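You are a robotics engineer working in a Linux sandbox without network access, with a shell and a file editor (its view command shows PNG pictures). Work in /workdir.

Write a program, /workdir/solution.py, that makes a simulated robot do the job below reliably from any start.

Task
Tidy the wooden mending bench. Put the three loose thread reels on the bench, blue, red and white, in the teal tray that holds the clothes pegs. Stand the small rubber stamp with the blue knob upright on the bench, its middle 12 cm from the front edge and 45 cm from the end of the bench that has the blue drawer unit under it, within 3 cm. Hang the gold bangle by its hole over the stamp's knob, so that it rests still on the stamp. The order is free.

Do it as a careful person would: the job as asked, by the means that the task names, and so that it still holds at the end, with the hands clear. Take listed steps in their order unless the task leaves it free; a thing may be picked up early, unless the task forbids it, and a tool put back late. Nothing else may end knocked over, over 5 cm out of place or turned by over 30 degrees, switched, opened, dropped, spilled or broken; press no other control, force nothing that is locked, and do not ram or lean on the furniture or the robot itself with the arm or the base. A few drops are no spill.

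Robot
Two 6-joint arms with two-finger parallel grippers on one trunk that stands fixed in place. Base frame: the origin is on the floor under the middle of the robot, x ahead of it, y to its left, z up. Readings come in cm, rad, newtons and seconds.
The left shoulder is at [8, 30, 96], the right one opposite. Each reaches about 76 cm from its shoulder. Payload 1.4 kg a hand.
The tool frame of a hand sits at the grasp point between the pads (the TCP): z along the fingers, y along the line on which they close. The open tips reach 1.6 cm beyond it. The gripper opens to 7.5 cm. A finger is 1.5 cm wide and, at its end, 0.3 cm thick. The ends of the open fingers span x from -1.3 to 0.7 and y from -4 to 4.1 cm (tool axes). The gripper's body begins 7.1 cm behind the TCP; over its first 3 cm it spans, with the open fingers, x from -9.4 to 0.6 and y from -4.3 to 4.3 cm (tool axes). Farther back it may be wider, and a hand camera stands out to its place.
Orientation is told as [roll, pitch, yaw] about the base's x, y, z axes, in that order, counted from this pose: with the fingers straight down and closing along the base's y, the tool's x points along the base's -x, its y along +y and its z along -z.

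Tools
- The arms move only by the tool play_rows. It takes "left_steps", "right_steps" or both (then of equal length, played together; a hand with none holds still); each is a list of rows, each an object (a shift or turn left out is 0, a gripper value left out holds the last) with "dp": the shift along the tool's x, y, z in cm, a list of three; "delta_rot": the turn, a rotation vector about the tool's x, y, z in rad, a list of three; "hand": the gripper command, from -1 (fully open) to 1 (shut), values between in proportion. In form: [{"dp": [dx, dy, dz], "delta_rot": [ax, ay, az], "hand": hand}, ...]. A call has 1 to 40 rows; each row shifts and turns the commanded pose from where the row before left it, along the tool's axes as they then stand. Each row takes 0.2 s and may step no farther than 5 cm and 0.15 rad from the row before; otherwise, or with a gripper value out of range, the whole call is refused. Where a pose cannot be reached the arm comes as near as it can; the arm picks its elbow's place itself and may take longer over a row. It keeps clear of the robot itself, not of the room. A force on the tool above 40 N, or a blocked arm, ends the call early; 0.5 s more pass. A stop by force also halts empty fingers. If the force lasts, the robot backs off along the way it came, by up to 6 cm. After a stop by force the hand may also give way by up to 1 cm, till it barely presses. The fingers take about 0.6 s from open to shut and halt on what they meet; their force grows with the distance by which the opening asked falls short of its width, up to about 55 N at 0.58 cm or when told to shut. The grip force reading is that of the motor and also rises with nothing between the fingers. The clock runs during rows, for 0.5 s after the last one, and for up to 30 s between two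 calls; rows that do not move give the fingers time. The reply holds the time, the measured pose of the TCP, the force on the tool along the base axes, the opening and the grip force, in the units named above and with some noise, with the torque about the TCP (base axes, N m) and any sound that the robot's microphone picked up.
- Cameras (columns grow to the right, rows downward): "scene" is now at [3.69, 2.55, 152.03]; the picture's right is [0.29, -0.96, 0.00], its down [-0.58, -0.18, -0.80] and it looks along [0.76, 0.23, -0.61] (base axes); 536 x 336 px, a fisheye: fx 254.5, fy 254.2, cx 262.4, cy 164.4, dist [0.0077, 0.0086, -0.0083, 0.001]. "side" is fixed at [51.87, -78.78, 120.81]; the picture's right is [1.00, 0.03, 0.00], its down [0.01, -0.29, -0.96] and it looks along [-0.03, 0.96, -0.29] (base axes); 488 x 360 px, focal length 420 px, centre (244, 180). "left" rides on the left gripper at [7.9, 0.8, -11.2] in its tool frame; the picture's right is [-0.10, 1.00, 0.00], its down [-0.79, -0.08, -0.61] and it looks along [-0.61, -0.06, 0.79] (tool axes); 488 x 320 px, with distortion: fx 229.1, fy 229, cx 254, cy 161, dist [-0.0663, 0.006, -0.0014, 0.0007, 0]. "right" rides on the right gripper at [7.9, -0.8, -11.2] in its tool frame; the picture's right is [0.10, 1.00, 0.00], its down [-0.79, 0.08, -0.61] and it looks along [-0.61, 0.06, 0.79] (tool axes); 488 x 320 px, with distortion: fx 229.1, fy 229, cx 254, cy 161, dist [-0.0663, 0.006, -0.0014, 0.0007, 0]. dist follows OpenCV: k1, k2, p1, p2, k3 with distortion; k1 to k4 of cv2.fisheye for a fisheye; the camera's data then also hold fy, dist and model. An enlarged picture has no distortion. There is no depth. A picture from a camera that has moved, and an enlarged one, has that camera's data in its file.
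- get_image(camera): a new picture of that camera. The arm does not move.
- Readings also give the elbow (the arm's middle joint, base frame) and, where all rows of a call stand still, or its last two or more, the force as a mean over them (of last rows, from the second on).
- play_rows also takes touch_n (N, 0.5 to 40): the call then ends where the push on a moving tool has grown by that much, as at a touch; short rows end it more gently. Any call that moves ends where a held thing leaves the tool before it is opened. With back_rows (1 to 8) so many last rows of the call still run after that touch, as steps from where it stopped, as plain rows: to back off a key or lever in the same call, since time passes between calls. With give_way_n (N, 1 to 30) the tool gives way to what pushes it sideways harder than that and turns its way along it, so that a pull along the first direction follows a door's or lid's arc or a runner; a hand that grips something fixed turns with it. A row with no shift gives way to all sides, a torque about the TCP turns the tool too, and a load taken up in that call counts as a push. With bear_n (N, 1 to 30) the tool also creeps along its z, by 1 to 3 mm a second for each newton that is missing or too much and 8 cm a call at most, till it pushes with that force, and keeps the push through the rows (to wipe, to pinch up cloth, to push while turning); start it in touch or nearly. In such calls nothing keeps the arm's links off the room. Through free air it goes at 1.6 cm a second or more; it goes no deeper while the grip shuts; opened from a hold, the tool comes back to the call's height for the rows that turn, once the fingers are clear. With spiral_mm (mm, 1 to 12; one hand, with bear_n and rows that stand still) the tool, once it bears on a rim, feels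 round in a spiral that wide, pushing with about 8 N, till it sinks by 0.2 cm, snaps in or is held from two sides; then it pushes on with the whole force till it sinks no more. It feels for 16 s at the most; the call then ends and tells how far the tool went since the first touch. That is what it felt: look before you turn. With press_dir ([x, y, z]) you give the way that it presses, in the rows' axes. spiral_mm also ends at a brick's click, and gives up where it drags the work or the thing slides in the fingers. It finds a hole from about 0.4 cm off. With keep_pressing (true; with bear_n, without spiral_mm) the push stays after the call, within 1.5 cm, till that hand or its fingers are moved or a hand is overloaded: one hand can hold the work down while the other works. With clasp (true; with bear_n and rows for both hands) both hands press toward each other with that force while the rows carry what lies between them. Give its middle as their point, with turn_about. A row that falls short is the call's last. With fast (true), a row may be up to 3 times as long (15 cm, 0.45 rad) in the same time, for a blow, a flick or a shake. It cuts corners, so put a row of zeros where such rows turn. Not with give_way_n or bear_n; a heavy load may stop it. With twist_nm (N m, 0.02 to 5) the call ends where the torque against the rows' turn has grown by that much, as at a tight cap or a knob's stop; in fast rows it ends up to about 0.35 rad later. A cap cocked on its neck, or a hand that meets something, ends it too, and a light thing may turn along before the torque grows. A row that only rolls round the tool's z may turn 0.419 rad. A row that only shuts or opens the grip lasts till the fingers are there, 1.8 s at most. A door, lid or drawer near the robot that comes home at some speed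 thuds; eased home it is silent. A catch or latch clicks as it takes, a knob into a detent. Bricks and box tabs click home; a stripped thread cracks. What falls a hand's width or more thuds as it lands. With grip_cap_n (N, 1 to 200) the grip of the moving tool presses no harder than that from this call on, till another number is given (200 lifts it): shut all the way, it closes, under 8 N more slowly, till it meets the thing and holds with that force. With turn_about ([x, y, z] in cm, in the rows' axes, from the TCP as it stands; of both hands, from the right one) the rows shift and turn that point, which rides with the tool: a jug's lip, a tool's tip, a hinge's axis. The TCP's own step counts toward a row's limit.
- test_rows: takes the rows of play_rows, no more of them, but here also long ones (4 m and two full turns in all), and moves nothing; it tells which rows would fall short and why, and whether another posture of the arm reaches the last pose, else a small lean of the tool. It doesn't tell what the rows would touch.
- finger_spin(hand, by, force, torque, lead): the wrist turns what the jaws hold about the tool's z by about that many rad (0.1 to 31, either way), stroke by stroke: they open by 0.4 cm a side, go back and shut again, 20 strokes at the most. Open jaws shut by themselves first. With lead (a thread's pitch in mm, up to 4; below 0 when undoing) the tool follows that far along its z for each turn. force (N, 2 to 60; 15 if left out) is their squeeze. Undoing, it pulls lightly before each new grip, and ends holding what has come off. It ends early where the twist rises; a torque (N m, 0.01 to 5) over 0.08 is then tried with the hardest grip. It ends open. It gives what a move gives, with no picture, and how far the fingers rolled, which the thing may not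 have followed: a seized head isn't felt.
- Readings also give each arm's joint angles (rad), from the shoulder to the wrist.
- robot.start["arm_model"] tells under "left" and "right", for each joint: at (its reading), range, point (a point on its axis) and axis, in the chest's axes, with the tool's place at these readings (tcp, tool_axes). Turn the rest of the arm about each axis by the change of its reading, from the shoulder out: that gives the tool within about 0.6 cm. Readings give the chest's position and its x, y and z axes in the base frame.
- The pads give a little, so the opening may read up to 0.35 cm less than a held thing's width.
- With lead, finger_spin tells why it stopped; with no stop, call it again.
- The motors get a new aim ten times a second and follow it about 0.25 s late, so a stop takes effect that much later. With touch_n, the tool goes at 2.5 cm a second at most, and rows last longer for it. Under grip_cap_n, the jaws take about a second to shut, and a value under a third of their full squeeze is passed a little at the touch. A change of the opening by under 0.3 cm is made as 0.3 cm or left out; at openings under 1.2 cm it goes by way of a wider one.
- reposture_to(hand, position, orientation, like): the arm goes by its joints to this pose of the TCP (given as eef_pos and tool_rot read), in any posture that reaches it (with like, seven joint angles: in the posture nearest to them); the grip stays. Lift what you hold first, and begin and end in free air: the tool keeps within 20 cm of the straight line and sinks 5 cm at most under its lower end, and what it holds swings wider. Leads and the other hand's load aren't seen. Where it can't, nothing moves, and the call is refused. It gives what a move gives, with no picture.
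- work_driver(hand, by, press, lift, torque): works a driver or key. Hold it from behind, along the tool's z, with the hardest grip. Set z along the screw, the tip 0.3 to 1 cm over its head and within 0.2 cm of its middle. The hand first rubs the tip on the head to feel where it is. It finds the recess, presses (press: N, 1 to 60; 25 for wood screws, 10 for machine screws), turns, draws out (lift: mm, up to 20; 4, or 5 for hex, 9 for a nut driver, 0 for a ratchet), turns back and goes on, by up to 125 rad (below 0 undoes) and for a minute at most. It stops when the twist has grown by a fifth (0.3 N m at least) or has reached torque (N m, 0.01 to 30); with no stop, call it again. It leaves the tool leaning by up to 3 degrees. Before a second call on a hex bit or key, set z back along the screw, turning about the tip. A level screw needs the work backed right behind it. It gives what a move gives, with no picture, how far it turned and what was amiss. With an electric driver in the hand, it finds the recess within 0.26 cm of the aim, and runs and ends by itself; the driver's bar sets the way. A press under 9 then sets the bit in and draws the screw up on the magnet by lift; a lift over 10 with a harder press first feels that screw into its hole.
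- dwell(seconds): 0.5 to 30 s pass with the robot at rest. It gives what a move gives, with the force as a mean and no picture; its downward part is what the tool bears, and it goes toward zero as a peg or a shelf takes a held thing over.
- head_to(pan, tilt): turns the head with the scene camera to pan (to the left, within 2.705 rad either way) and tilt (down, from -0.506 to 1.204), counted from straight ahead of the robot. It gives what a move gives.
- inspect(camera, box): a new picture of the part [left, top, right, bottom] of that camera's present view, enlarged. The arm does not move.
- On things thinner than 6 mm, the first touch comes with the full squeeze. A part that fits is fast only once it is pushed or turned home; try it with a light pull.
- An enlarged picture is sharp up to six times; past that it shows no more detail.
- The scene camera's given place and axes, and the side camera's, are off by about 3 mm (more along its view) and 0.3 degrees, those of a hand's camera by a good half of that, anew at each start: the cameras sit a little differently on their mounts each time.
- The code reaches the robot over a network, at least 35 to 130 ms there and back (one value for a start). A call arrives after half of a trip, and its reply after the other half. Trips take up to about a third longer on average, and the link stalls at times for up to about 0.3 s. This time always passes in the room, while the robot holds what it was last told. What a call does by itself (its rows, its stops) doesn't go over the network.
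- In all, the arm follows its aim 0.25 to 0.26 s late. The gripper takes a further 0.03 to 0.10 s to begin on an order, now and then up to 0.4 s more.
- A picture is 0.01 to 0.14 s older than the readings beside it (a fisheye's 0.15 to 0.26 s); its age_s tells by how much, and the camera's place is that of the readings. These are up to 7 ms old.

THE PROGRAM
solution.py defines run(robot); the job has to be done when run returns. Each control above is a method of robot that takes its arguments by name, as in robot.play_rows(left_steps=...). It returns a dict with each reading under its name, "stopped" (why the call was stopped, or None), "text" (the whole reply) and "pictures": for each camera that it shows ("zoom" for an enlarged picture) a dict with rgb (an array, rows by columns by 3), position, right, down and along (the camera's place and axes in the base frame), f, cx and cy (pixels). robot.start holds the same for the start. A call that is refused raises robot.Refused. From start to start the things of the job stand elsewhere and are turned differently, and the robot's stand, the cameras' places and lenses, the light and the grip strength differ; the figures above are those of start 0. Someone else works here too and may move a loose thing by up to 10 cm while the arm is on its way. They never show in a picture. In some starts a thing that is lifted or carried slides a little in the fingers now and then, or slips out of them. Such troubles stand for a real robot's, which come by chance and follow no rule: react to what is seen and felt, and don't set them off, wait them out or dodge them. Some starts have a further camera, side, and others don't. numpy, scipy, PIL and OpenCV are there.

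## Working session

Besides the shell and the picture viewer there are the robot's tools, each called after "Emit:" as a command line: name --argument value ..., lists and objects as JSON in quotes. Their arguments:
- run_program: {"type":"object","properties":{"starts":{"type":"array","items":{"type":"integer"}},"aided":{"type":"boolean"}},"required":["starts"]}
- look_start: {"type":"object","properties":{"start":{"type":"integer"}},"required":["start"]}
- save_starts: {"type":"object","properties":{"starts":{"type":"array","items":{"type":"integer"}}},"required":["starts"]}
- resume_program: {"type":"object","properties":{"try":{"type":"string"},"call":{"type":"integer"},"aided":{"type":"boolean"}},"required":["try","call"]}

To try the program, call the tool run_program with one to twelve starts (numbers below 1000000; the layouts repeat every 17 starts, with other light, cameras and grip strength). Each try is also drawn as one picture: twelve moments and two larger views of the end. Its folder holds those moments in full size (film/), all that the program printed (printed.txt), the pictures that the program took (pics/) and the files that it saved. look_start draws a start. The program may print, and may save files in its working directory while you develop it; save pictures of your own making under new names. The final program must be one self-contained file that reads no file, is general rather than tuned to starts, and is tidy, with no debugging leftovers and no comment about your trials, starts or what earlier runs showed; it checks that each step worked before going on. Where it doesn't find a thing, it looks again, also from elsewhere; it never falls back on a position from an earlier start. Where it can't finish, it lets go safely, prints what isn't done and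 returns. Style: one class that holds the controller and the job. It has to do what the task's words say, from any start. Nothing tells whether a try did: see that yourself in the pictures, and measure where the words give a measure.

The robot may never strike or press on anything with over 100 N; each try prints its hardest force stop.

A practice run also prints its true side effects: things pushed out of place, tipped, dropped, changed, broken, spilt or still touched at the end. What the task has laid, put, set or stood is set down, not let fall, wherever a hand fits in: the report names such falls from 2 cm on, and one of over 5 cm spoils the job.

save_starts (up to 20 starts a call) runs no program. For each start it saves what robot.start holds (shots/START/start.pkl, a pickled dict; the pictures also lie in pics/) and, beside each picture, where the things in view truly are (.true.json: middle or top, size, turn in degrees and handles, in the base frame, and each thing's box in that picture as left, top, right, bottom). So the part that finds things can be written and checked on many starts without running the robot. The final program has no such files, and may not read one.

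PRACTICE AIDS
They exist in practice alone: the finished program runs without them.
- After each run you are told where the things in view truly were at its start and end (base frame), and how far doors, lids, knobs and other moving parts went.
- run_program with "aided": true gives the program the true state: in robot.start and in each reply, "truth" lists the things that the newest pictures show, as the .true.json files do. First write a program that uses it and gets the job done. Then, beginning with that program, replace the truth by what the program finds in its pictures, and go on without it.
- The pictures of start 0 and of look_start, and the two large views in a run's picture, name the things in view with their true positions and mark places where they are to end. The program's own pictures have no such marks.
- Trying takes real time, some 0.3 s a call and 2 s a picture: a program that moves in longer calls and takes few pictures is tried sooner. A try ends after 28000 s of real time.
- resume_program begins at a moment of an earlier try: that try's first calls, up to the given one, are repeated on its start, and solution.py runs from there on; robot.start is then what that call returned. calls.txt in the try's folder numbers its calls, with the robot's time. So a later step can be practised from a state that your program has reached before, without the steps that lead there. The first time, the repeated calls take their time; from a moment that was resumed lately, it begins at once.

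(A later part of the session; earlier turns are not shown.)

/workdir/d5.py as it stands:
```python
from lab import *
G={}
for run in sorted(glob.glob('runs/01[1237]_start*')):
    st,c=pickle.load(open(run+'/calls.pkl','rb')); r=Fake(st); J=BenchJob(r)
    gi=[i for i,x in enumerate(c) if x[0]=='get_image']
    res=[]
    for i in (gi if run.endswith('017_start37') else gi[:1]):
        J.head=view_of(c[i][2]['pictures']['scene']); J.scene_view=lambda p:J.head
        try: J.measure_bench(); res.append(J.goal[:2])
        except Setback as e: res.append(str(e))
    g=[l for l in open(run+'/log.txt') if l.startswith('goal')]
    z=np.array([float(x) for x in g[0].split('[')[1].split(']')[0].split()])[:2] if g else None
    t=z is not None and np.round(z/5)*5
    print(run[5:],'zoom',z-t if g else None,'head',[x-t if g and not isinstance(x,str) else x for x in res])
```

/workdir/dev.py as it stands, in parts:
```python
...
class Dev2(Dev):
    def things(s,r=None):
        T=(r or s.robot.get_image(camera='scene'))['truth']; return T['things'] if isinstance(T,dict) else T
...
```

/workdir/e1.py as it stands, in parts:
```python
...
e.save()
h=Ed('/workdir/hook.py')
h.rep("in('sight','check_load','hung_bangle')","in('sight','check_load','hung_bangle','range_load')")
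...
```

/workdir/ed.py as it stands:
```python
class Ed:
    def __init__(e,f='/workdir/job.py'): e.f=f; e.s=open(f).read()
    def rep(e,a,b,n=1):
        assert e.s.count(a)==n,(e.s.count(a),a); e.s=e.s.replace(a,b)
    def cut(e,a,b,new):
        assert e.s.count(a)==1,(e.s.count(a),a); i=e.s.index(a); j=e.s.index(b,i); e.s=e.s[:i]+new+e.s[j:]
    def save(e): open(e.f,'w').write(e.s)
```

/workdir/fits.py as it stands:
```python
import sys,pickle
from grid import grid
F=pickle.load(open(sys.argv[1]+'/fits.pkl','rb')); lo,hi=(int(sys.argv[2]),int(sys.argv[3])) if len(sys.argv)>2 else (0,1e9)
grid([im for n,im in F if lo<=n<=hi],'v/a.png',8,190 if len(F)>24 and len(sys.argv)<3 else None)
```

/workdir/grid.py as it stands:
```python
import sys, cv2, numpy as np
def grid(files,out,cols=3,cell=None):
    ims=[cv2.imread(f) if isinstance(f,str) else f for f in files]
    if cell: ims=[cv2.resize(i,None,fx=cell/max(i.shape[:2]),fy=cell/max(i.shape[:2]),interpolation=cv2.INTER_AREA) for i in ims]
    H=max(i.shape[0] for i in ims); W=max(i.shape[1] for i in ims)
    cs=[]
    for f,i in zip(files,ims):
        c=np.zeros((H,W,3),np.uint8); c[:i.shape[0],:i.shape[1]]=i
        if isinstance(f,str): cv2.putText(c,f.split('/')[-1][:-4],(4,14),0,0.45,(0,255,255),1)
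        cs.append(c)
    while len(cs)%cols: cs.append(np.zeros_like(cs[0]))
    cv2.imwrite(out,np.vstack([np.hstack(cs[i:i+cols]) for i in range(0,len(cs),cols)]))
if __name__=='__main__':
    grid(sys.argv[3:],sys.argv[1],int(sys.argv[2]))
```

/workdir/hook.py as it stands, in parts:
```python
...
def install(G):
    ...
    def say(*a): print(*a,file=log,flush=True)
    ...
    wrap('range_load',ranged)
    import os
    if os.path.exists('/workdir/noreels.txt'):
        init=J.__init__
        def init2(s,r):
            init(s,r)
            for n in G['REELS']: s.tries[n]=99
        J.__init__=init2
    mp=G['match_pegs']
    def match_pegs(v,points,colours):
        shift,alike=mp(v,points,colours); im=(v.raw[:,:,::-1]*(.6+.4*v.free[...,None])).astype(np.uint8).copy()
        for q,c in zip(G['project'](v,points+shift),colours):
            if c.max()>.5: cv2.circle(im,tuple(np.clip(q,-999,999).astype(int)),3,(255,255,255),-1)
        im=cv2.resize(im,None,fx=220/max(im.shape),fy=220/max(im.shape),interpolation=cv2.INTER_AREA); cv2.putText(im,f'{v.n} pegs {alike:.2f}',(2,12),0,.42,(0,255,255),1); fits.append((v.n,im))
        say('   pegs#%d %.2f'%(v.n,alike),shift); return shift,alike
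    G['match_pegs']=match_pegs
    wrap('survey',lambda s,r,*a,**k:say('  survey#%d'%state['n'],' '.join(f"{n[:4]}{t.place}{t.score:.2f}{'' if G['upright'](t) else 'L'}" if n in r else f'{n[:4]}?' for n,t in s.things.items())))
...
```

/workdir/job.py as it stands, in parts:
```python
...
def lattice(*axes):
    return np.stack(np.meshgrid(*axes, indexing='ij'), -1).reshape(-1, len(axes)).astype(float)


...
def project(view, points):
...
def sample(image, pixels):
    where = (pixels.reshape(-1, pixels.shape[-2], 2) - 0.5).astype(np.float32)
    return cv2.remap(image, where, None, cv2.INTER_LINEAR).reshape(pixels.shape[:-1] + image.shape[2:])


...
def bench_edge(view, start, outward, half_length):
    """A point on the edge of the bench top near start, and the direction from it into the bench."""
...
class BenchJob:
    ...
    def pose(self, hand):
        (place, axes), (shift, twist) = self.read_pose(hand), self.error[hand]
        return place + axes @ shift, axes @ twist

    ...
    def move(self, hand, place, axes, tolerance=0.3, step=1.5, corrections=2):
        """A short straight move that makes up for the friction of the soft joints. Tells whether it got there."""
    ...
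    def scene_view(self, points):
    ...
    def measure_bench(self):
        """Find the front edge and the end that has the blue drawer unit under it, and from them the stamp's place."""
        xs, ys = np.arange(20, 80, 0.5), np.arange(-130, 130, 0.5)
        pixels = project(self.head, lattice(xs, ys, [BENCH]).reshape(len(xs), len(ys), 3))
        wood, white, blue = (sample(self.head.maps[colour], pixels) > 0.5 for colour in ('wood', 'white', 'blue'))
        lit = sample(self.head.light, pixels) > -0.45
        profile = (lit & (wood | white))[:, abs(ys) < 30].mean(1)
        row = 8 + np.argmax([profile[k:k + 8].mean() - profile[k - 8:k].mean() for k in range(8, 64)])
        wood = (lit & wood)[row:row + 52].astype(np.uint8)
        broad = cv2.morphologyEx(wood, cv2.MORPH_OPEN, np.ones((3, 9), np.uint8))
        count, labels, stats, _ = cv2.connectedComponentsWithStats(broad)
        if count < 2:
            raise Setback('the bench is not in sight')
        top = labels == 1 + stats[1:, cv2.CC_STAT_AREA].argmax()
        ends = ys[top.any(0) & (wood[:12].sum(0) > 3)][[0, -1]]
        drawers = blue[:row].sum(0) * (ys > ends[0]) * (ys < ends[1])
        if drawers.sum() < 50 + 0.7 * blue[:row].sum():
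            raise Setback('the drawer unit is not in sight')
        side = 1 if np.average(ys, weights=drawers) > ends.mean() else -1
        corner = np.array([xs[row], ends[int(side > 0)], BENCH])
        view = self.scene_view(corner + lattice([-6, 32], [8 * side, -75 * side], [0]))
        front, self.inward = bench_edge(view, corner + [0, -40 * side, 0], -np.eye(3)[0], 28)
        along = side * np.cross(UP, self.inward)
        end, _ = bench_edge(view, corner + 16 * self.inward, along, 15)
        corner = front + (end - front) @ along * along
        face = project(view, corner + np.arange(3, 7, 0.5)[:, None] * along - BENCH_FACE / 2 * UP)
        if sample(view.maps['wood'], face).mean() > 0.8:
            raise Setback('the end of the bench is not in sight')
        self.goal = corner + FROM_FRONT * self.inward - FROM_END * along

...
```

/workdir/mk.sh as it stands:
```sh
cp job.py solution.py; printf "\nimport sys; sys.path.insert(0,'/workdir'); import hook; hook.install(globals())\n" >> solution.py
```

```bash
cd /workdir && cat > e2.py <<'EOF'
from ed import Ed
e=Ed()
e.rep('''        view = self.scene_view(corner + lattice([-6, 32], [8 * side, -75 * side], [0]))
        front, self.inward = bench_edge(view, corner''','''        front, self.inward = bench_edge(self.head, corner''')
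e.rep('''bench_edge(view, corner + 16 * self.inward, along, 15)''','''bench_edge(self.head, corner + 16 * self.inward, along, 15)''')
e.rep('''face = project(view, corner + np.arange(3, 7''','''face = project(self.head, corner + np.arange(3, 7''')
e.rep('''if sample(view.maps['wood'], face).mean() > 0.8''','''if sample(self.head.maps['wood'], face).mean() > 0.8''')
e.save()
h=Ed('/workdir/hook.py')
h.rep("    mp=G['match_pegs']","""    if os.path.exists('/workdir/tip.txt'):
        rel=J.release; once=[1]
        def tipping(s,hand,support):
            if once and s.held[hand].name=='bangle' and support>88:
                once.pop(); p,R=s.pose(hand); st=s.things['stamp']; k=int(s.goal[0]*1e4); d=st.axes[:,0]*(.9 if k%2 else -.9)+st.axes[:,1]*(k//2%3-1)*.4
                s.move(hand,p+[0,0,.6],R); s.move(hand,p+d+[0,0,.6],R,.2); s.move(hand,p+d,R,.2); say('TIPPED',d)
            return rel(s,hand,support)
        J.release=tipping
    mp=G['match_pegs']""")
h.save()
EOF
python3 e2.py; touch tip.txt; sh mk.sh; python3 d5.py | awk '{print $1,$NF}' | grep -c "sight"
```

```text
0
```

Emit:
run_program --starts '[37,41,46,25,48,18]' --aided true

```text
start 37: the program ran to its end; ended at 283 s after 204 calls; force stops 0; side effects: none; picture: runs/021_start37/film.png
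truly, at the start (base frame, cm): thread reel middle [40.8, -15.0, 88.0], turned -91.0 degrees; teal peg tray top [50.0, -22.0, 86.4], turned -90.0 degrees; thread reel middle [49.3, 1.0, 88.0], turned -61.0 degrees; thread reel middle [47.9, -4.6, 88.0], turned 177.0 degrees; self-inking stamp middle [59.6, 2.5, 89.8], turned 142.0 degrees; mending bench top [58.0, -28.0, 86.0], turned -180.0 degrees; bangle middle [53.3, 16.7, 86.5], turned -122.0 degrees; denim pocket middle [51.7, 31.7, 86.1], its own corners [[59.1, 39.0, 86.1], [45.4, 39.4, 86.1], [44.6, 24.7, 86.1], [58.4, 24.3, 86.1]], 100% lying open; peg jaw middle [46.1, -26.8, 86.9], turned to -0.0 degrees (shut 0.0, open 20.0); clothes peg middle [47.1, -26.5, 86.9], turned -90.0 degrees; peg jaw middle [49.6, -26.8, 86.9], turned to -0.0 degrees (shut 0.0, open 20.0); peg jaw middle [46.1, -17.8, 86.9], turned to -0.0 degrees (shut 0.0, open 20.0); soap end middle [49.0, -38.0, 86.5], turned -150.0 degrees; clothes peg middle [50.6, -26.5, 86.9], turned -90.0 degrees; clothes peg middle [47.1, -17.5, 86.9], turned -90.0 degrees; peg tray middle [50.0, -22.0, 88.0], turned -90.0 degrees
truly, at the end (base frame, cm): thread reel middle [46.4, -24.6, 89.4], turned -96.0 degrees; teal peg tray top [50.0, -22.0, 86.4], turned -90.0 degrees; thread reel middle [50.6, -24.7, 89.4], turned -91.0 degrees; thread reel middle [46.3, -18.6, 89.4], turned 166.0 degrees; self-inking stamp middle [50.6, 5.7, 89.8], turned -164.0 degrees; mending bench top [58.0, -28.0, 86.0], turned -180.0 degrees; bangle middle [51.3, 5.8, 88.8], turned -138.0 degrees; soap end middle [49.0, -44.0, 86.5], turned -90.0 degrees; soap end middle [49.0, -38.0, 86.5], turned -150.0 degrees; peg jaw middle [46.1, -26.8, 86.9], turned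 to -0.0 degrees (shut 0.0, open 20.0); clothes peg middle [47.1, -26.5, 86.9], turned -90.0 degrees; denim pocket middle [51.7, 31.7, 86.1], its own corners [[59.1, 39.0, 86.1], [45.4, 39.4, 86.1], [44.6, 24.7, 86.1], [58.4, 24.3, 86.1]], 100% lying open; soap end middle [55.0, -44.0, 86.5], turned -120.0 degrees; peg jaw middle [49.6, -26.8, 86.9], turned to -0.0 degrees (shut 0.0, open 20.0); soap end middle [55.0, -38.0, 86.5], turned -180.0 degrees; clothes peg middle [50.6, -26.5, 86.9], turned -90.0 degrees
truly, parts that move: peg jaw turns from 0 (shut) to 20 (open) degrees: -0 at the start, -0 to -0 on the way, -0 at the end; peg jaw turns from 0 (shut) to 20 (open) degrees: -0 at the start, -0 to -0 on the way, -0 at the end; peg jaw turns from 0 (shut) to 20 (open) degrees: -0 at the start, -0 to -0 on the way, -0 at the end; peg jaw turns from 0 (shut) to 20 (open) degrees: -0 at the start, -0 to -0 on the way, -0 at the end; peg jaw turns from 0 (shut) to 20 (open) degrees: -0 at the start, -0 to -0 on the way, -0 at the end; peg jaw turns from 0 (shut) to 20 (open) degrees: -0 at the start, -0 to -0 on the way, -0 at the end; sewing machine crank turns from 0 (shut) to 360 (open) degrees: -0 at the start, -0 to -0 on the way, -0 at the end; presser foot slides from 0 (shut) to 27 (open) mm: 0 at the start, 0 to 0 on the way, 0 at the end
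The blue reel is in the tray.
The red reel is in the tray.
The white reel is in the tray.
The stamp is standing in its place.
The bangle is resting on the stamp.

start 41: the program ran to its end; ended at 517 s after 397 calls; force stops 0; side effects: none; picture: runs/021_start41/film.png
truly, at the start (base frame, cm): thread reel middle [40.8, -6.4, 88.0], turned 148.0 degrees; teal peg tray top [50.0, -22.0, 86.4], turned -90.0 degrees; thread reel middle [52.8, 3.9, 88.0], turned -169.0 degrees; thread reel middle [53.1, -3.9, 88.0], turned 169.0 degrees; self-inking stamp middle [60.0, -4.0, 89.8], turned -4.0 degrees; mending bench top [58.0, -28.0, 86.0], turned -180.0 degrees; bangle middle [44.2, 15.3, 86.5], turned -121.0 degrees; denim pocket middle [51.7, 31.7, 86.1], its own corners [[59.1, 39.0, 86.1], [45.4, 39.4, 86.1], [44.6, 24.7, 86.1], [58.4, 24.3, 86.1]], 100% lying open; peg jaw middle [46.1, -26.8, 86.9], turned to -0.0 degrees (shut 0.0, open 20.0); clothes peg middle [47.1, -26.5, 86.9], turned -90.0 degrees; peg jaw middle [49.6, -26.8, 86.9], turned to -0.0 degrees (shut 0.0, open 20.0); peg jaw middle [46.1, -17.8, 86.9], turned to -0.0 degrees (shut 0.0, open 20.0); soap end middle [49.0, -38.0, 86.5], turned -150.0 degrees; clothes peg middle [50.6, -26.5, 86.9], turned -90.0 degrees; clothes peg middle [47.1, -17.5, 86.9], turned -90.0 degrees; peg tray middle [50.0, -22.0, 88.0], turned -90.0 degrees
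truly, at the end (base frame, cm): thread reel middle [50.5, -24.4, 89.4], turned 120.0 degrees; teal peg tray top [50.0, -22.0, 86.4], turned -90.0 degrees; thread reel middle [53.4, -15.8, 89.4], turned 173.0 degrees; thread reel middle [46.7, -25.1, 89.4], turned 147.0 degrees; self-inking stamp middle [49.6, 5.1, 89.8], turned 36.0 degrees; mending bench top [58.0, -28.0, 86.0], turned -180.0 degrees; bangle middle [49.5, 5.1, 88.9], turned -148.0 degrees; soap end middle [49.0, -44.0, 86.5], turned -90.0 degrees; soap end middle [49.0, -38.0, 86.5], turned -150.0 degrees; peg jaw middle [46.1, -26.8, 86.9], turned to -0.0 degrees (shut 0.0, open 20.0); clothes peg middle [47.1, -26.5, 86.9], turned -90.0 degrees; denim pocket middle [51.7, 31.7, 86.1], its own corners [[59.1, 39.0, 86.1], [45.4, 39.4, 86.1], [44.6, 24.7, 86.1], [58.4, 24.3, 86.1]], 100% lying open; peg jaw middle [49.6, -26.8, 86.9], turned to -0.0 degrees (shut 0.0, open 20.0); soap end middle [55.0, -44.0, 86.5], turned -120.0 degrees; clothes peg middle [50.6, -26.5, 86.9], turned -90.0 degrees; soap end middle [55.0, -38.0, 86.5], turned -180.0 degrees
truly, parts that move: peg jaw turns from 0 (shut) to 20 (open) degrees: -0 at the start, -0 to -0 on the way, -0 at the end; peg jaw turns from 0 (shut) to 20 (open) degrees: -0 at the start, -0 to -0 on the way, -0 at the end; peg jaw turns from 0 (shut) to 20 (open) degrees: -0 at the start, -0 to -0 on the way, -0 at the end; peg jaw turns from 0 (shut) to 20 (open) degrees: -0 at the start, -0 to -0 on the way, -0 at the end; peg jaw turns from 0 (shut) to 20 (open) degrees: -0 at the start, -0 to -0 on the way, -0 at the end; peg jaw turns from 0 (shut) to 20 (open) degrees: -0 at the start, -0 to -0 on the way, -0 at the end
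Setback: the right arm cannot go that way.
Setback: the right arm cannot go that way.
Setback: the right arm cannot go that way.
Setback: the right arm cannot go that way.
Setback: the right arm cannot go that way.
Setback: the right arm cannot go that way.
Setback: the right arm cannot go that way.
Setback: the right arm cannot go that way.
Setback: the right arm cannot go that way.
Setback: the bangle is not where it was.
Setback: the right arm cannot go that way.
Setback: the right arm cannot go that way.
Setback: the right arm cannot go that way.
The blue reel is in the tray.
The red reel is in the tray.
The white reel is in the tray.
The stamp is standing in its place.
The bangle is resting on the stamp.

start 46: the program ran to its end; ended at 321 s after 239 calls; force stops 0; side effects: none; picture: runs/021_start46/film.png
truly, at the start (base frame, cm): thread reel middle [46.1, 0.0, 88.0], turned 160.0 degrees; teal peg tray top [50.0, -27.0, 86.4], turned -90.0 degrees; thread reel middle [45.9, 9.0, 88.0], turned -93.0 degrees; thread reel middle [47.6, -7.7, 88.0], turned -122.0 degrees; self-inking stamp middle [58.8, -0.8, 89.8], turned 175.0 degrees; mending bench top [58.0, -33.0, 86.0], turned -180.0 degrees; bangle middle [60.6, 11.4, 86.5], turned -14.0 degrees; denim pocket middle [51.7, 26.7, 86.1], its own corners [[59.1, 34.0, 86.1], [45.4, 34.4, 86.1], [44.6, 19.7, 86.1], [58.4, 19.3, 86.1]], 100% lying open; peg jaw middle [46.1, -31.8, 86.9], turned to -0.0 degrees (shut 0.0, open 20.0); clothes peg middle [47.1, -31.5, 86.9], turned -90.0 degrees; clothes peg middle [47.1, -22.5, 86.9], turned -90.0 degrees; peg jaw middle [49.6, -31.8, 86.9], turned to -0.0 degrees (shut 0.0, open 20.0); peg tray middle [50.0, -27.0, 88.0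], turned -90.0 degrees; clothes peg middle [50.6, -31.5, 86.9], turned -90.0 degrees; peg jaw middle [49.6, -22.8, 86.9], turned to -0.0 degrees (shut 0.0, open 20.0); clothes peg middle [50.6, -22.5, 86.9], turned -90.0 degrees
truly, at the end (base frame, cm): thread reel middle [46.9, -29.5, 89.4], turned 123.0 degrees; teal peg tray top [50.0, -27.0, 86.4], turned -90.0 degrees; thread reel middle [53.6, -29.4, 89.4], turned -137.0 degrees; thread reel middle [53.4, -21.1, 89.4], turned -140.0 degrees; self-inking stamp middle [49.7, -0.1, 89.8], turned -167.0 degrees; mending bench top [58.0, -33.0, 86.0], turned -180.0 degrees; bangle middle [49.6, 0.2, 88.9], turned -5.0 degrees; peg jaw middle [46.1, -31.8, 86.9], turned to -0.0 degrees (shut 0.0, open 20.0); soap end middle [49.0, -43.0, 86.5], turned -150.0 degrees; clothes peg middle [47.1, -31.5, 86.9], turned -90.0 degrees; soap end middle [49.0, -49.0, 86.5], turned -90.0 degrees; peg jaw middle [49.6, -31.8, 86.9], turned to -0.0 degrees (shut 0.0, open 20.0); clothes peg middle [50.6, -31.5, 86.9], turned -90.0 degrees; peg jaw middle [46.1, -22.8, 86.9], turned to -0.0 degrees (shut 0.0, open 20.0); peg tray middle [50.0, -27.0, 88.0], turned -90.0 degrees; clothes peg middle [47.1, -22.5, 86.9], turned -90.0 degrees
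truly, parts that move: peg jaw turns from 0 (shut) to 20 (open) degrees: -0 at the start, -0 to -0 on the way, -0 at the end; peg jaw turns from 0 (shut) to 20 (open) degrees: -0 at the start, -0 to -0 on the way, -0 at the end; peg jaw turns from 0 (shut) to 20 (open) degrees: -0 at the start, -0 to -0 on the way, -0 at the end; peg jaw turns from 0 (shut) to 20 (open) degrees: -0 at the start, -0 to -0 on the way, -0 at the end; peg jaw turns from 0 (shut) to 20 (open) degrees: -0 at the start, -0 to -0 on the way, -0 at the end; peg jaw turns from 0 (shut) to 20 (open) degrees: -0 at the start, -0 to -0 on the way, -0 at the end; sewing machine crank turns from 0 (shut) to 360 (open) degrees: -0 at the start, -0 to -0 on the way, -0 at the end; presser foot slides from 0 (shut) to 27 (open) mm: 0 at the start, 0 to 0 on the way, 0 at the end
The blue reel is in the tray.
The red reel is in the tray.
The white reel is in the tray.
The stamp is standing in its place.
The bangle is resting on the stamp.

start 25: the program ran to its end; ended at 262 s after 193 calls; force stops 0; side effects: none; picture: runs/021_start25/film.png
truly, at the start (base frame, cm): thread reel middle [42.5, -8.3, 88.0], turned 103.0 degrees; teal peg tray top [45.0, -22.0, 86.4], turned -90.0 degrees; thread reel middle [36.5, -6.2, 88.0], turned -43.0 degrees; thread reel middle [56.4, -4.2, 88.0], turned -46.0 degrees; self-inking stamp middle [56.9, 4.6, 89.8], turned -168.0 degrees; mending bench top [53.0, -28.0, 86.0], turned -180.0 degrees; bangle middle [43.2, 18.0, 86.5], turned 90.0 degrees; denim pocket middle [46.7, 31.7, 86.1], its own corners [[54.1, 39.0, 86.1], [40.4, 39.4, 86.1], [39.6, 24.7, 86.1], [53.4, 24.3, 86.1]], 100% lying open; peg jaw middle [41.1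, -26.8, 86.9], turned to -0.0 degrees (shut 0.0, open 20.0); clothes peg middle [42.1, -26.5, 86.9], turned -90.0 degrees; peg jaw middle [44.6, -26.8, 86.9], turned to -0.0 degrees (shut 0.0, open 20.0); clothes peg middle [45.6, -26.5, 86.9], turned -90.0 degrees; soap end middle [44.0, -38.0, 86.5], turned -150.0 degrees; peg jaw middle [41.1, -17.8, 86.9], turned to -0.0 degrees (shut 0.0, open 20.0); peg tray middle [45.0, -22.0, 88.0], turned -90.0 degrees; clothes peg middle [42.1, -17.5, 86.9], turned -90.0 degrees
truly, at the end (base frame, cm): thread reel middle [41.3, -18.7, 89.4], turned 103.0 degrees; teal peg tray top [45.0, -22.0, 86.4], turned -90.0 degrees; thread reel middle [41.4, -24.9, 89.4], turned -72.0 degrees; thread reel middle [48.5, -24.6, 89.4], turned -65.0 degrees; self-inking stamp middle [45.0, 5.0, 89.8], turned -169.0 degrees; mending bench top [53.0, -28.0, 86.0], turned -180.0 degrees; bangle middle [43.9, 4.8, 87.8], turned 67.0 degrees; soap end middle [44.0, -44.0, 86.5], turned -90.0 degrees; soap end middle [44.0, -38.0, 86.5], turned -150.0 degrees; denim pocket middle [46.7, 31.7, 86.1], its own corners [[54.1, 39.0, 86.1], [40.4, 39.4, 86.1], [39.6, 24.7, 86.1], [53.4, 24.3, 86.1]], 100% lying open; peg jaw middle [41.1, -26.8, 86.9], turned to -0.0 degrees (shut 0.0, open 20.0); clothes peg middle [42.1, -26.5, 86.9], turned -90.0 degrees; soap end middle [50.0, -44.0, 86.5], turned -120.0 degrees; soap end middle [50.0, -38.0, 86.5], turned -180.0 degrees; peg jaw middle [44.6, -26.8, 86.9], turned to -0.0 degrees (shut 0.0, open 20.0); clothes peg middle [45.6, -26.5, 86.9], turned -90.0 degrees
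truly, parts that move: peg jaw turns from 0 (shut) to 20 (open) degrees: -0 at the start, -0 to -0 on the way, -0 at the end; peg jaw turns from 0 (shut) to 20 (open) degrees: -0 at the start, -0 to -0 on the way, -0 at the end; peg jaw turns from 0 (shut) to 20 (open) degrees: -0 at the start, -0 to -0 on the way, -0 at the end; peg jaw turns from 0 (shut) to 20 (open) degrees: -0 at the start, -0 to -0 on the way, -0 at the end; peg jaw turns from 0 (shut) to 20 (open) degrees: -0 at the start, -0 to -0 on the way, -0 at the end; peg jaw turns from 0 (shut) to 20 (open) degrees: -0 at the start, -0 to -0 on the way, -0 at the end; sewing machine crank turns from 0 (shut) to 360 (open) degrees: -0 at the start, -0 to -0 on the way, -0 at the end; peg jaw turns from 0 (shut) to 20 (open) degrees: -0 at the start, -0 to -0 on the way, -0 at the end
Setback: no way to set the white reel down.
The blue reel is in the tray.
The red reel is in the tray.
The white reel is in the tray.
The stamp is standing in its place.
The bangle is resting on the stamp.

start 48: the program ran to its end; ended at 242 s after 178 calls; force stops 0; side effects: none; picture: runs/021_start48/film.png
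truly, at the start (base frame, cm): thread reel middle [52.1, -2.2, 88.0], turned 152.0 degrees; teal peg tray top [50.0, -22.0, 86.4], turned -90.0 degrees; thread reel middle [44.3, 3.2, 88.0], turned -112.0 degrees; thread reel middle [60.8, -4.6, 88.0], turned 15.0 degrees; self-inking stamp middle [58.6, 6.4, 89.8], turned 76.0 degrees; mending bench top [58.0, -28.0, 86.0], turned -180.0 degrees; bangle middle [63.2, 17.7, 86.5], turned 30.0 degrees; denim pocket middle [51.7, 31.7, 86.1], its own corners [[59.1, 39.0, 86.1], [45.4, 39.4, 86.1], [44.6, 24.7, 86.1], [58.4, 24.3, 86.1]], 100% lying open; peg jaw middle [46.1, -26.8, 86.9], turned to -0.0 degrees (shut 0.0, open 20.0); clothes peg middle [47.1, -26.5, 86.9], turned -90.0 degrees; peg jaw middle [49.6, -26.8, 86.9], turned to -0.0 degrees (shut 0.0, open 20.0); peg jaw middle [46.1, -17.8, 86.9], turned to -0.0 degrees (shut 0.0, open 20.0); clothes peg middle [50.6, -26.5, 86.9], turned -90.0 degrees; clothes peg middle [47.1, -17.5, 86.9], turned -90.0 degrees; peg tray middle [50.0, -22.0, 88.0], turned -90.0 degrees; peg jaw middle [49.6, -17.8, 86.9], turned to -0.0 degrees (shut 0.0, open 20.0)
truly, at the end (base frame, cm): thread reel middle [53.3, -16.1, 89.4], turned 146.0 degrees; teal peg tray top [50.0, -22.0, 86.4], turned -90.0 degrees; thread reel middle [53.8, -24.2, 89.4], turned -149.0 degrees; thread reel middle [46.7, -24.5, 89.4], turned 14.0 degrees; self-inking stamp middle [50.2, 4.9, 89.8], turned 59.0 degrees; mending bench top [58.0, -28.0, 86.0], turned -180.0 degrees; bangle middle [51.3, 5.6, 88.4], turned 9.0 degrees; soap end middle [49.0, -44.0, 86.5], turned -90.0 degrees; soap end middle [49.0, -38.0, 86.5], turned -150.0 degrees; peg jaw middle [46.1, -26.8,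 86.9], turned to -0.0 degrees (shut 0.0, open 20.0); clothes peg middle [47.1, -26.5, 86.9], turned -90.0 degrees; denim pocket middle [51.7, 31.7, 86.1], its own corners [[59.1, 39.0, 86.1], [45.4, 39.4, 86.1], [44.6, 24.7, 86.1], [58.4, 24.3, 86.1]], 100% lying open; peg jaw middle [49.6, -26.8, 86.9], turned to -0.0 degrees (shut 0.0, open 20.0); soap end middle [55.0, -44.0, 86.5], turned -120.0 degrees; soap end middle [55.0, -38.0, 86.5], turned -180.0 degrees; clothes peg middle [50.6, -26.5, 86.9], turned -90.0 degrees
truly, parts that move: peg jaw turns from 0 (shut) to 20 (open) degrees: -0 at the start, -0 to -0 on the way, -0 at the end; peg jaw turns from 0 (shut) to 20 (open) degrees: -0 at the start, -0 to -0 on the way, -0 at the end; peg jaw turns from 0 (shut) to 20 (open) degrees: -0 at the start, -0 to -0 on the way, -0 at the end; peg jaw turns from 0 (shut) to 20 (open) degrees: -0 at the start, -0 to -0 on the way, -0 at the end; peg jaw turns from 0 (shut) to 20 (open) degrees: -0 at the start, -0 to -0 on the way, -0 at the end; peg jaw turns from 0 (shut) to 20 (open) degrees: -0 at the start, -0 to -0 on the way, -0 at the end; sewing machine crank turns from 0 (shut) to 360 (open) degrees: -0 at the start, -0 to -0 on the way, -0 at the end; presser foot slides from 0 (shut) to 27 (open) mm: 0 at the start, 0 to 0 on the way, 0 at the end
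Setback: no way to take the bangle.
Setback: no way to take the bangle.
Setback: no way to take the bangle.
Setback: no way to take the bangle.
Setback: no way to take the bangle.
Setback: no way to take the bangle.
Setback: no way to take the bangle.
The blue reel is in the tray.
The red reel is in the tray.
The white reel is in the tray.
The stamp is standing in its place.
Not done: the bangle is not resting on the stamp.

start 18: the program ran to its end; ended at 286 s after 227 calls; force stops 0; side effects: none; picture: runs/021_start18/film.png
truly, at the start (base frame, cm): thread reel middle [39.6, -1.0, 88.0], turned -172.0 degrees; teal peg tray top [45.0, -27.0, 86.4], turned -90.0 degrees; thread reel middle [37.5, -13.4, 88.0], turned 126.0 degrees; thread reel middle [54.9, -15.6, 88.0], turned -178.0 degrees; self-inking stamp middle [56.4, 5.9, 89.8], turned -167.0 degrees; mending bench top [53.0, -33.0, 86.0], turned -180.0 degrees; bangle middle [46.7, 13.4, 86.5], turned 113.0 degrees; denim pocket middle [46.7, 26.7, 86.1], its own corners [[54.1, 34.0, 86.1], [40.4, 34.4, 86.1], [39.6, 19.7, 86.1], [53.4, 19.3, 86.1]], 100% lying open; peg jaw middle [41.1, -31.8, 86.9], turned to -0.0 degrees (shut 0.0, open 20.0); clothes peg middle [42.1, -31.5, 86.9], turned -90.0 degrees; peg jaw middle [41.1, -22.8, 86.9], turned to -0.0 degrees (shut 0.0, open 20.0); clothes peg middle [42.1, -22.5, 86.9], turned -90.0 degrees; peg jaw middle [44.6, -31.8, 86.9], turned to -0.0 degrees (shut 0.0, open 20.0); peg tray middle [45.0, -27.0, 88.0], turned -90.0 degrees; clothes peg middle [45.6, -31.5, 86.9], turned -90.0 degrees; peg jaw middle [44.6, -22.8, 86.9], turned to -0.0 degrees (shut 0.0, open 20.0)
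truly, at the end (base frame, cm): thread reel middle [48.1, -21.0, 89.4], turned 171.0 degrees; teal peg tray top [45.0, -27.0, 86.4], turned -90.0 degrees; thread reel middle [41.8, -30.0, 89.4], turned 158.0 degrees; thread reel middle [41.4, -21.3, 89.4], turned -170.0 degrees; self-inking stamp middle [45.2, -0.4, 89.8], turned -180.0 degrees; mending bench top [53.0, -33.0, 86.0], turned -180.0 degrees; bangle middle [45.3, -0.5, 88.9], turned 133.0 degrees; soap end middle [44.0, -43.0, 86.5], turned -150.0 degrees; soap end middle [44.0, -49.0, 86.5], turned -90.0 degrees; peg jaw middle [41.2, -31.9, 86.9], turned to -0.0 degrees (shut 0.0, open 20.0); clothes peg middle [42.2, -31.6, 86.9], turned -91.0 degrees; peg jaw middle [44.6, -31.8, 86.9], turned to -0.0 degrees (shut 0.0, open 20.0); clothes peg middle [45.6, -31.5, 86.9], turned -90.0 degrees; soap end middle [50.0, -43.0, 86.5], turned -180.0 degrees; soap end middle [50.0, -49.0, 86.5], turned -120.0 degrees; peg jaw middle [48.1, -31.8, 86.9], turned to -0.0 degrees (shut 0.0, open 20.0)
truly, parts that move: peg jaw turns from 0 (shut) to 20 (open) degrees: -0 at the start, -0 to -0 on the way, -0 at the end; peg jaw turns from 0 (shut) to 20 (open) degrees: -0 at the start, -0 to -0 on the way, -0 at the end; peg jaw turns from 0 (shut) to 20 (open) degrees: -0 at the start, -0 to -0 on the way, -0 at the end; peg jaw turns from 0 (shut) to 20 (open) degrees: -0 at the start, -0 to -0 on the way, -0 at the end; peg jaw turns from 0 (shut) to 20 (open) degrees: -0 at the start, -0 to -0 on the way, -0 at the end; peg jaw turns from 0 (shut) to 20 (open) degrees: -0 at the start, -0 to -0 on the way, -0 at the end; peg jaw turns from 0 (shut) to 20 (open) degrees: -0 at the start, -0 to -0 on the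 way, -0 at the end; sewing machine crank turns from 0 (shut) to 360 (open) degrees: -0 at the start, -0 to -0 on the way, -0 at the end
Setback: the bangle is not where it was.
The blue reel is in the tray.
The red reel is in the tray.
The white reel is in the tray.
The stamp is standing in its place.
The bangle is resting on the stamp.
```

```bash
cd /workdir && for s in 37 41 46 25 48 18; do echo == $s; grep -h "TRUE" runs/021_start$s/log.txt | awk '{printf "%s | ", $2; for(i=NF-3;i<=NF;i++) printf "%s ",$i; printf "\n"}' | sed 's/.*err//; ' | tr '\n' ';' | cut -c1-420; echo; done; echo; grep -n "PLAN\|!!\|TIPPED" runs/021_start41/log.txt | cut -c1-150 | awk '!/!!.*(put|pick|travel)/' | head -24; grep -n -B8 -A3 -m1 '!!' runs/021_start41/log.txt | cut -c1-260; grep -n -B7 -m1 '!!' runs/021_start25/log.txt | cut -c1-200; grep hung runs/021_start25/log.txt
```

```text
== 37
0.67 | [-0.08 0.16 -0.3 ] ;0.69 | [ 0.01 0.07 -0.32] ; [-0.03 0.03 -0.14] ;0.35 | [ 0.07 -0.14 -0.07] ;0.36 | [ 0.05 -0.05 -0.13] ;

== 41
0.75 | 0.01 -0.24 -0.3 ] ; [-0.01 -0.24 -0.32] ; [-0.08 -0.2 -0.27] ; [-0.14 -0.18 -0.01] ;0.00 | [ 0.19 0.42 -0.42] ;0.44 | [ 0.31 0.35 -0.46] ;0.43 | [ 0.21 0.29 -0.62] ;0.52 | [ 0.21 0.29 -0.48] ;0.67 | [ 0.28 0.19 -0.16] ; [-0.18 0.15 0.31] ; [0.08 0.01 0.04] ; [-0.08 -0.11 -0.31] ; [-0.08 -0.04 -0.28] ; [-0.03 -0.07 -0.18] ; [-0.17 -0.09 -0.12] ;

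== 46
0.81 | [ 0.13 0.08 -0.29] ;0.80 | [ 0.09 0.09 -0.28] ;0.54 | [ 0.03 0.04 -0.16] ;0.42 | [ 0.09 0.1 -0.15] ;0.53 | [ 0.28 -0.24 -0.01] ; [0.25 0.28 0.02] ;0.00 | [ 0.01 -0.12 0.05] ;0.01 | [ 0.04 -0.13 0.04] ;0.01 | 0.01 -0.24 0.1 ] ;0.00 | [ 0.03 -0.33 0.12] ;

== 25
 [-0. 0.07 -0.19] ;0.72 | [-0.04 0.05 -0.2 ] ;0.56 | 0.06 0.04 -0.1 ] ; [0.02 0.19 0.06] ;

== 48
 [-0.04 -0.01 -0.34] ; [-0.02 -0.02 -0.37] ; [-0.06 0.18 0.04] ; [-0.07 0.14 0.18] ;

== 18
 [-0.07 0.15 -0.15] ; [-0.04 0.14 -0.06] ;0.50 | [ 0.01 0.1 -0.11] ;0.37 | [-0.01 0.15 -0.1 ] ; [0.07 0.09 0.11] ;0.63 | [ 0.33 0.14 -0.19] ; [-0.1 -0.09 -0.27] ;0.79 | [ 0.02 -0.06 -0.02] ;0.51 | [ 0.09 -0.04 -0.19] ;0.40 | [ 0.03 -0.02 -0.18] ;


5:PLAN#7 white reel [41.66 -6.22 88.  ] ('right', 3.3, 'z', array([ 0.43,  0.29, -0.85]), array([41.48, -6.34, 88.87]))
49:PLAN#35 red reel [53.75  4.26 88.  ] ('right', 5.2, 'z', array([ 0.49,  0.35, -0.8 ]), array([53.59,  4.14, 88.85]))
95:PLAN#65 blue reel [54.15 -3.66 88.  ] ('right', 3.5, 'z', array([ 0.46,  0.25, -0.85]), array([53.96, -3.76, 88.87]))
140:PLAN#94 stamp [60.97 -3.67 89.8 ] ('right', 2.6, 'z', array([ 0.61,  0.29, -0.73]), array([60.8 , -3.75, 91.73]))
185:PLAN#123 bangle [44.94 15.71 86.5 ] ('left', 1.9, 'z', array([ 0.33, -0.36, -0.87]), array([45.41, 19.2 , 87.8 ]))
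244:TIPPED [-0.98  0.06 -0.  ]
253:PLAN#162 bangle [48.91  3.96 88.36] ('right', 14.9, 'z', array([ 0.84,  0.03, -0.54]), array([47.13,  6.88, 89.89]))
271:  !!#177 play the right arm cannot go that way
272:  !!#177 move the right arm cannot go that way
274:  !!#178 play the right arm cannot go that way
275:  !!#178 move the right arm cannot go that way
280:  !!#181 play the right arm cannot go that way
281:  !!#181 move the right arm cannot go that way
285:PLAN#184 bangle [48.82  3.68 88.36] ('right', 14.3, 'z', array([ 0.82,  0.18, -0.55]), array([46.15,  6.14, 89.19]))
304:  !!#200 play the right arm cannot go that way
305:  !!#200 move the right arm cannot go that way
307:  !!#201 play the right arm cannot go that way
308:  !!#201 move the right arm cannot go that way
316:  !!#206 play the right arm cannot go that way
317:  !!#206 move the right arm cannot go that way
321:PLAN#209 bangle [48.58  3.84 88.36] None
322:PLAN#209 bangle [48.58  3.84 88.36] ('right', 6.6, 'z', array([ 0.72,  0.4 , -0.57]), array([45.85,  5.7 , 90.14]))
346:  !!#227 play the right arm cannot go that way
347:  !!#227 move the right arm cannot go that way
263-    play#171 r true [46.99  6.89 90.48] lag [ 0.13 -0.17 -0.58] F [-3.6, -3.3, 2.7] w 2.69 
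264-    play#172 r true [47.11  6.89 90.83] lag [ 0.26 -0.05  0.89] F [-0.6, 1.1, -1.6] w 2.69 
265-     miss [-0.02  0.01 -0.07] 
266-   see#173 bangle 0.40  off [-0.02 -0.39  0.  ] error r [-0.33 -0.12 -0.46] [-5.01 -3.54  9.4 ]
267-    play#174 r true [47.1   6.99 89.81] lag [ 0.15 -0.26 -0.41] F [-2.7, -3.5, 1.4] w 2.69 
268-     miss [-0.03  0.12 -0.09] 
269-   open#175 r 0 -> 1.01 19.4 [47.13  6.96 89.71] 
270-   load#176 0.35 [ 0.26 -3.1   1.82] up [-0.52 -0.26  0.82]
271:  !!#177 play the right arm cannot go that way
272-  !!#177 move the right arm cannot go that way
273-  !!#177 put the right arm cannot go that way
274-  !!#178 play the right arm cannot go that way
60-   see#44 white reel 0.65  off [-0.13 -0.08 -0.05] error l [1.72 1.07 0.12] [-1.06  4.79 -2.45]
61-    play#45 l true [42.25 -8.   88.71] lag [-0.14 -0.14 -0.71] F [-1.1, 1.6, 2.4] w 4.69 
62-     miss [-0.07 -0.06 -0.14] 
63-   open#46 l 0 -> 2.58 16.4 [42.23 -8.   88.66] 
64-   load#47 0.63 [0.23 0.22 0.66] up [0. 0. 1.]
65-    play#48 l true [41.91 -7.83 90.26] lag [ 0.15 -0.31  1.1 ] F [3.2, -2.6, -2.2] w 2.58 
66-     miss [-0.32  0.17 -0.4 ] 
67:  !!#48 drop_pose no way to set the white reel down
   hung#189 0.45 0.30 0.28 0.33 0.30 0.28 0.25 0.30 0.30 0.24 0.24 0.30 0.25 0.24 0.15 0.24 0.18 0.12 0.12 0.17 0.12 0.14 0.12 0.11 0.10 0.41 [43.35  4.35 89.  ] [-0.  0.  1.]
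```

```bash
cd /workdir && sed -n '47,50p;67,80p' runs/021_start25/log.txt | cut -c1-210; sed -n '253,262p;276,284p' runs/021_start41/log.txt | cut -c1-200; python3 - <<'EOF'
import pickle
st,c=pickle.load(open('runs/021_start41/calls.pkl','rb'))
print(c[176][2]['text'][:1100]); print(c[175][2].get('text','')[:10], c[174][2]['right_joint angles'], st['arm_model']['right']['range'])
EOF
python3 fits.py runs/021_start46 185 239; cp v/a.png v/b.png; python3 fits.py runs/021_start25 183 199
```

```text
    play#34 r true [ 25.09 -44.01 104.9 ] lag [-0.09  0.01  0.1 ] F [-1.1, 1.5, -0.6] w 4.18 
  survey#35 tray[ 45.19 -21.88  88.  ]0.57 stam[56.62  4.79 89.8 ]0.66 bang[43.   18.01 86.5 ]0.56 blue[56.26 -3.99 88.  ]0.55 whit[42.39 -8.12 88.  ]0.59 red [ 41.27 -24.61  89.4 ]0.58
PLAN#35 white reel [42.39 -8.12 88.  ] ('left', 6.4, 'z', array([ 0.21, -0.57, -0.8 ]), array([42.32, -7.94, 88.85]))
    play#36 l true [38.26  2.65 97.62] lag [ 0.17 -0.3  -0.12] F [-4.2, 3.0, -2.1] w 7.5 
  !!#48 drop_pose no way to set the white reel down
  !!#48 put no way to set the white reel down
   drop [45.02  0.62 86.  ] [44.71  0.58 88.66] [ 0.48 -0.36 -0.8 ] 0.0
    play#49 l true [44.34  0.42 90.17] lag [0.38 0.17 0.71] F [3.5, -3.1, -1.0] w 2.58 
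  survey#50 tray[ 45.2  -21.89  88.  ]0.58 stam? bang? blue? red [ 41.28 -24.61  89.4 ]0.57
   drop [45.02  0.62 86.  ] [44.71  0.58 88.66] [ 0.48 -0.36 -0.8 ] 0.0
   load#51 0.60 0.60 [0.23 0.22 0.67] up [ 0.01 -0.01  1.  ]
   drop [45.02  0.62 86.  ] [44.71  0.58 88.67] [ 0.48 -0.36 -0.8 ] 0.0
    play#52 l true [44.65  0.7  90.7 ] lag [0.48 0.01 1.01] F [-0.1, -0.5, -2.8] w 2.58 
     miss [-0.07  0.13 -0.17] 
   load#53 0.57 0.55 [0.23 0.22 0.67] up [ 0. -0.  1.]
   drop [45.02  0.62 86.  ] [44.71  0.58 88.67] [ 0.48 -0.36 -0.8 ] 0.0
    play#54 l true [44.67  0.68 90.09] lag [ 0.06  0.08 -0.67] F [-0.7, -0.5, 1.6] w 2.58 
     miss [-0.05  0.1  -0.08] 
PLAN#162 bangle [48.91  3.96 88.36] ('right', 14.9, 'z', array([ 0.84,  0.03, -0.54]), array([47.13,  6.88, 89.89]))
    play#163 r true [36.27  6.13 97.43] lag [-0.13  0.31  0.07] F [-0.9, -4.1, -1.3] w 4.61 
   open#164 r 2.6 -> 2.69 0.0 [36.32  6.24 97.45] 
   hung#166 0.16 0.13 0.13 0.09 0.15 0.13 0.09 0.15 0.10 0.09 0.11 0.14 0.13 0.09 0.14 0.10 0.09 0.09 0.10 0.07 0.09 0.11 0.06 0.08 0.08 0.25 [51.03  3.66 88.36] [ 0.29 -0.5   0.81]
  survey#166 tray[ 51.46 -22.23  88.  ]0.64 whit[ 51.64 -24.4   89.4 ]0.72 red [ 54.4  -15.66  89.4 ]0.68 blue[ 47.62 -25.14  89.4 ]0.62 stam? bang?
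   see#167 bangle 0.54  off [ 0.61 -0.11 -0.06] error r [ 0.16 -0.38 -0.17] [-2.37 -1.13  6.86]
    play#168 r true [45.65  6.82 94.52] lag [-0.02 -0.   -0.69] F [0.0, 0.1, 0.9] w 2.69 
   see#169 bangle 0.46  off [-0.26 -0.25 -0.45] error r [-0.26 -0.41 -0.37] [-3.7  -2.8   8.39]
    play#170 r true [45.59  6.76 93.37] lag [ 0.06  0.11 -0.15] F [-2.9, -5.4, -1.0] w 2.69 
     miss [-0.04 -0.06 -0.47] 
  !!#178 put the right arm cannot go that way
    play#179 r true [46.9   6.69 90.6 ] lag [0.22 0.2  0.73] F [1.1, 1.1, -0.5] w 1.0 
     miss [-0.22 -0.22 -0.6 ] 
   open#180 r 1.9 -> 1.9 0.1 [46.75  6.52 90.1 ] 
  !!#181 play the right arm cannot go that way
  !!#181 move the right arm cannot go that way
    play#182 r true [ 25.12 -44.1  105.12] lag [-0.13  0.09 -0.12] F [-1.0, 2.7, -2.9] w 1.9 
   hung#184 0.26 0.28 0.23 0.30 0.26 0.28 0.24 0.26 0.26 0.23 0.23 0.26 0.16 0.14 0.26 0.24 0.13 0.09 0.21 0.14 0.12 0.17 0.12 0.14 0.09 0.60 [48.82  3.68 88.36] [-0.5  -0.29  0.81]
  survey#184 tray[ 51.32 -22.2   88.  ]0.64 whit[ 51.62 -24.4   89.4 ]0.71 red [ 54.42 -15.68  89.4 ]0.68 blue[ 47.62 -25.14  89.4 ]0.61 stam[50.28  4.16 89.8 ]0.67 bang[48.82  3.68 88.36]0.60
clock: 244.2
left_eef_pos: [25.5, 43.42, 104.47]
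left_tool_rot: [0.021, -0.274, 0.464]
left_force: [-1.3, -0.6, -1.4]
left_wrist_torque: [0.01, -0.02, -0.01]
left_grip_width: 1.94
left_grasp_force: 0.1
left_joint angles: [-0.588, -0.188, 0.0, 1.724, 1.33, 1.559, -0.12]
left_elbow: [3.59, 28.4, 121.9]
right_eef_pos: [47.25, 7.04, 89.79]
right_tool_rot: [-0.335, -0.605, 0.293]
right_force: [1.9, 3.2, 1.5]
right_wrist_torque: [-0.03, 0.07, 0.01]
right_grip_width: 1.01
right_grasp_force: 18.8
right_joint angles: [0.867, 1.213, 0.0, 0.318, 1.272, 2.175, 0.572]
right_elbow: [23.31, -9.58, 105.19]
right hand out of reach, approached as far as the arm can: row 5 (row 5: the arm can't take that pose from this posture; short by 0.3 cm and 0.087 rad)
right joints allow a turn about the tool's z of: [1.396, 0.0]
chest position: [-0.02, 0.0, 96.0]
chest axes: [[1.0, 0.0, 0.0001], [0.0, 1.0, 0.0], [-0.0001, 0.0, 1.0]]
head pan, tilt: [0.002, 0.902]
2.30 times [0.901, 0.764, 0.0, 1.318, 0.4, 2.302, 0.536] [[-2.58309, 3.01942], [-1.53589, 2.05949], [0.0, 0.0], [0.03491, 3.05433], [-1.53589, 1.53589], [0.03491, 3.10669], [-2.05949, 2.05949]]
```

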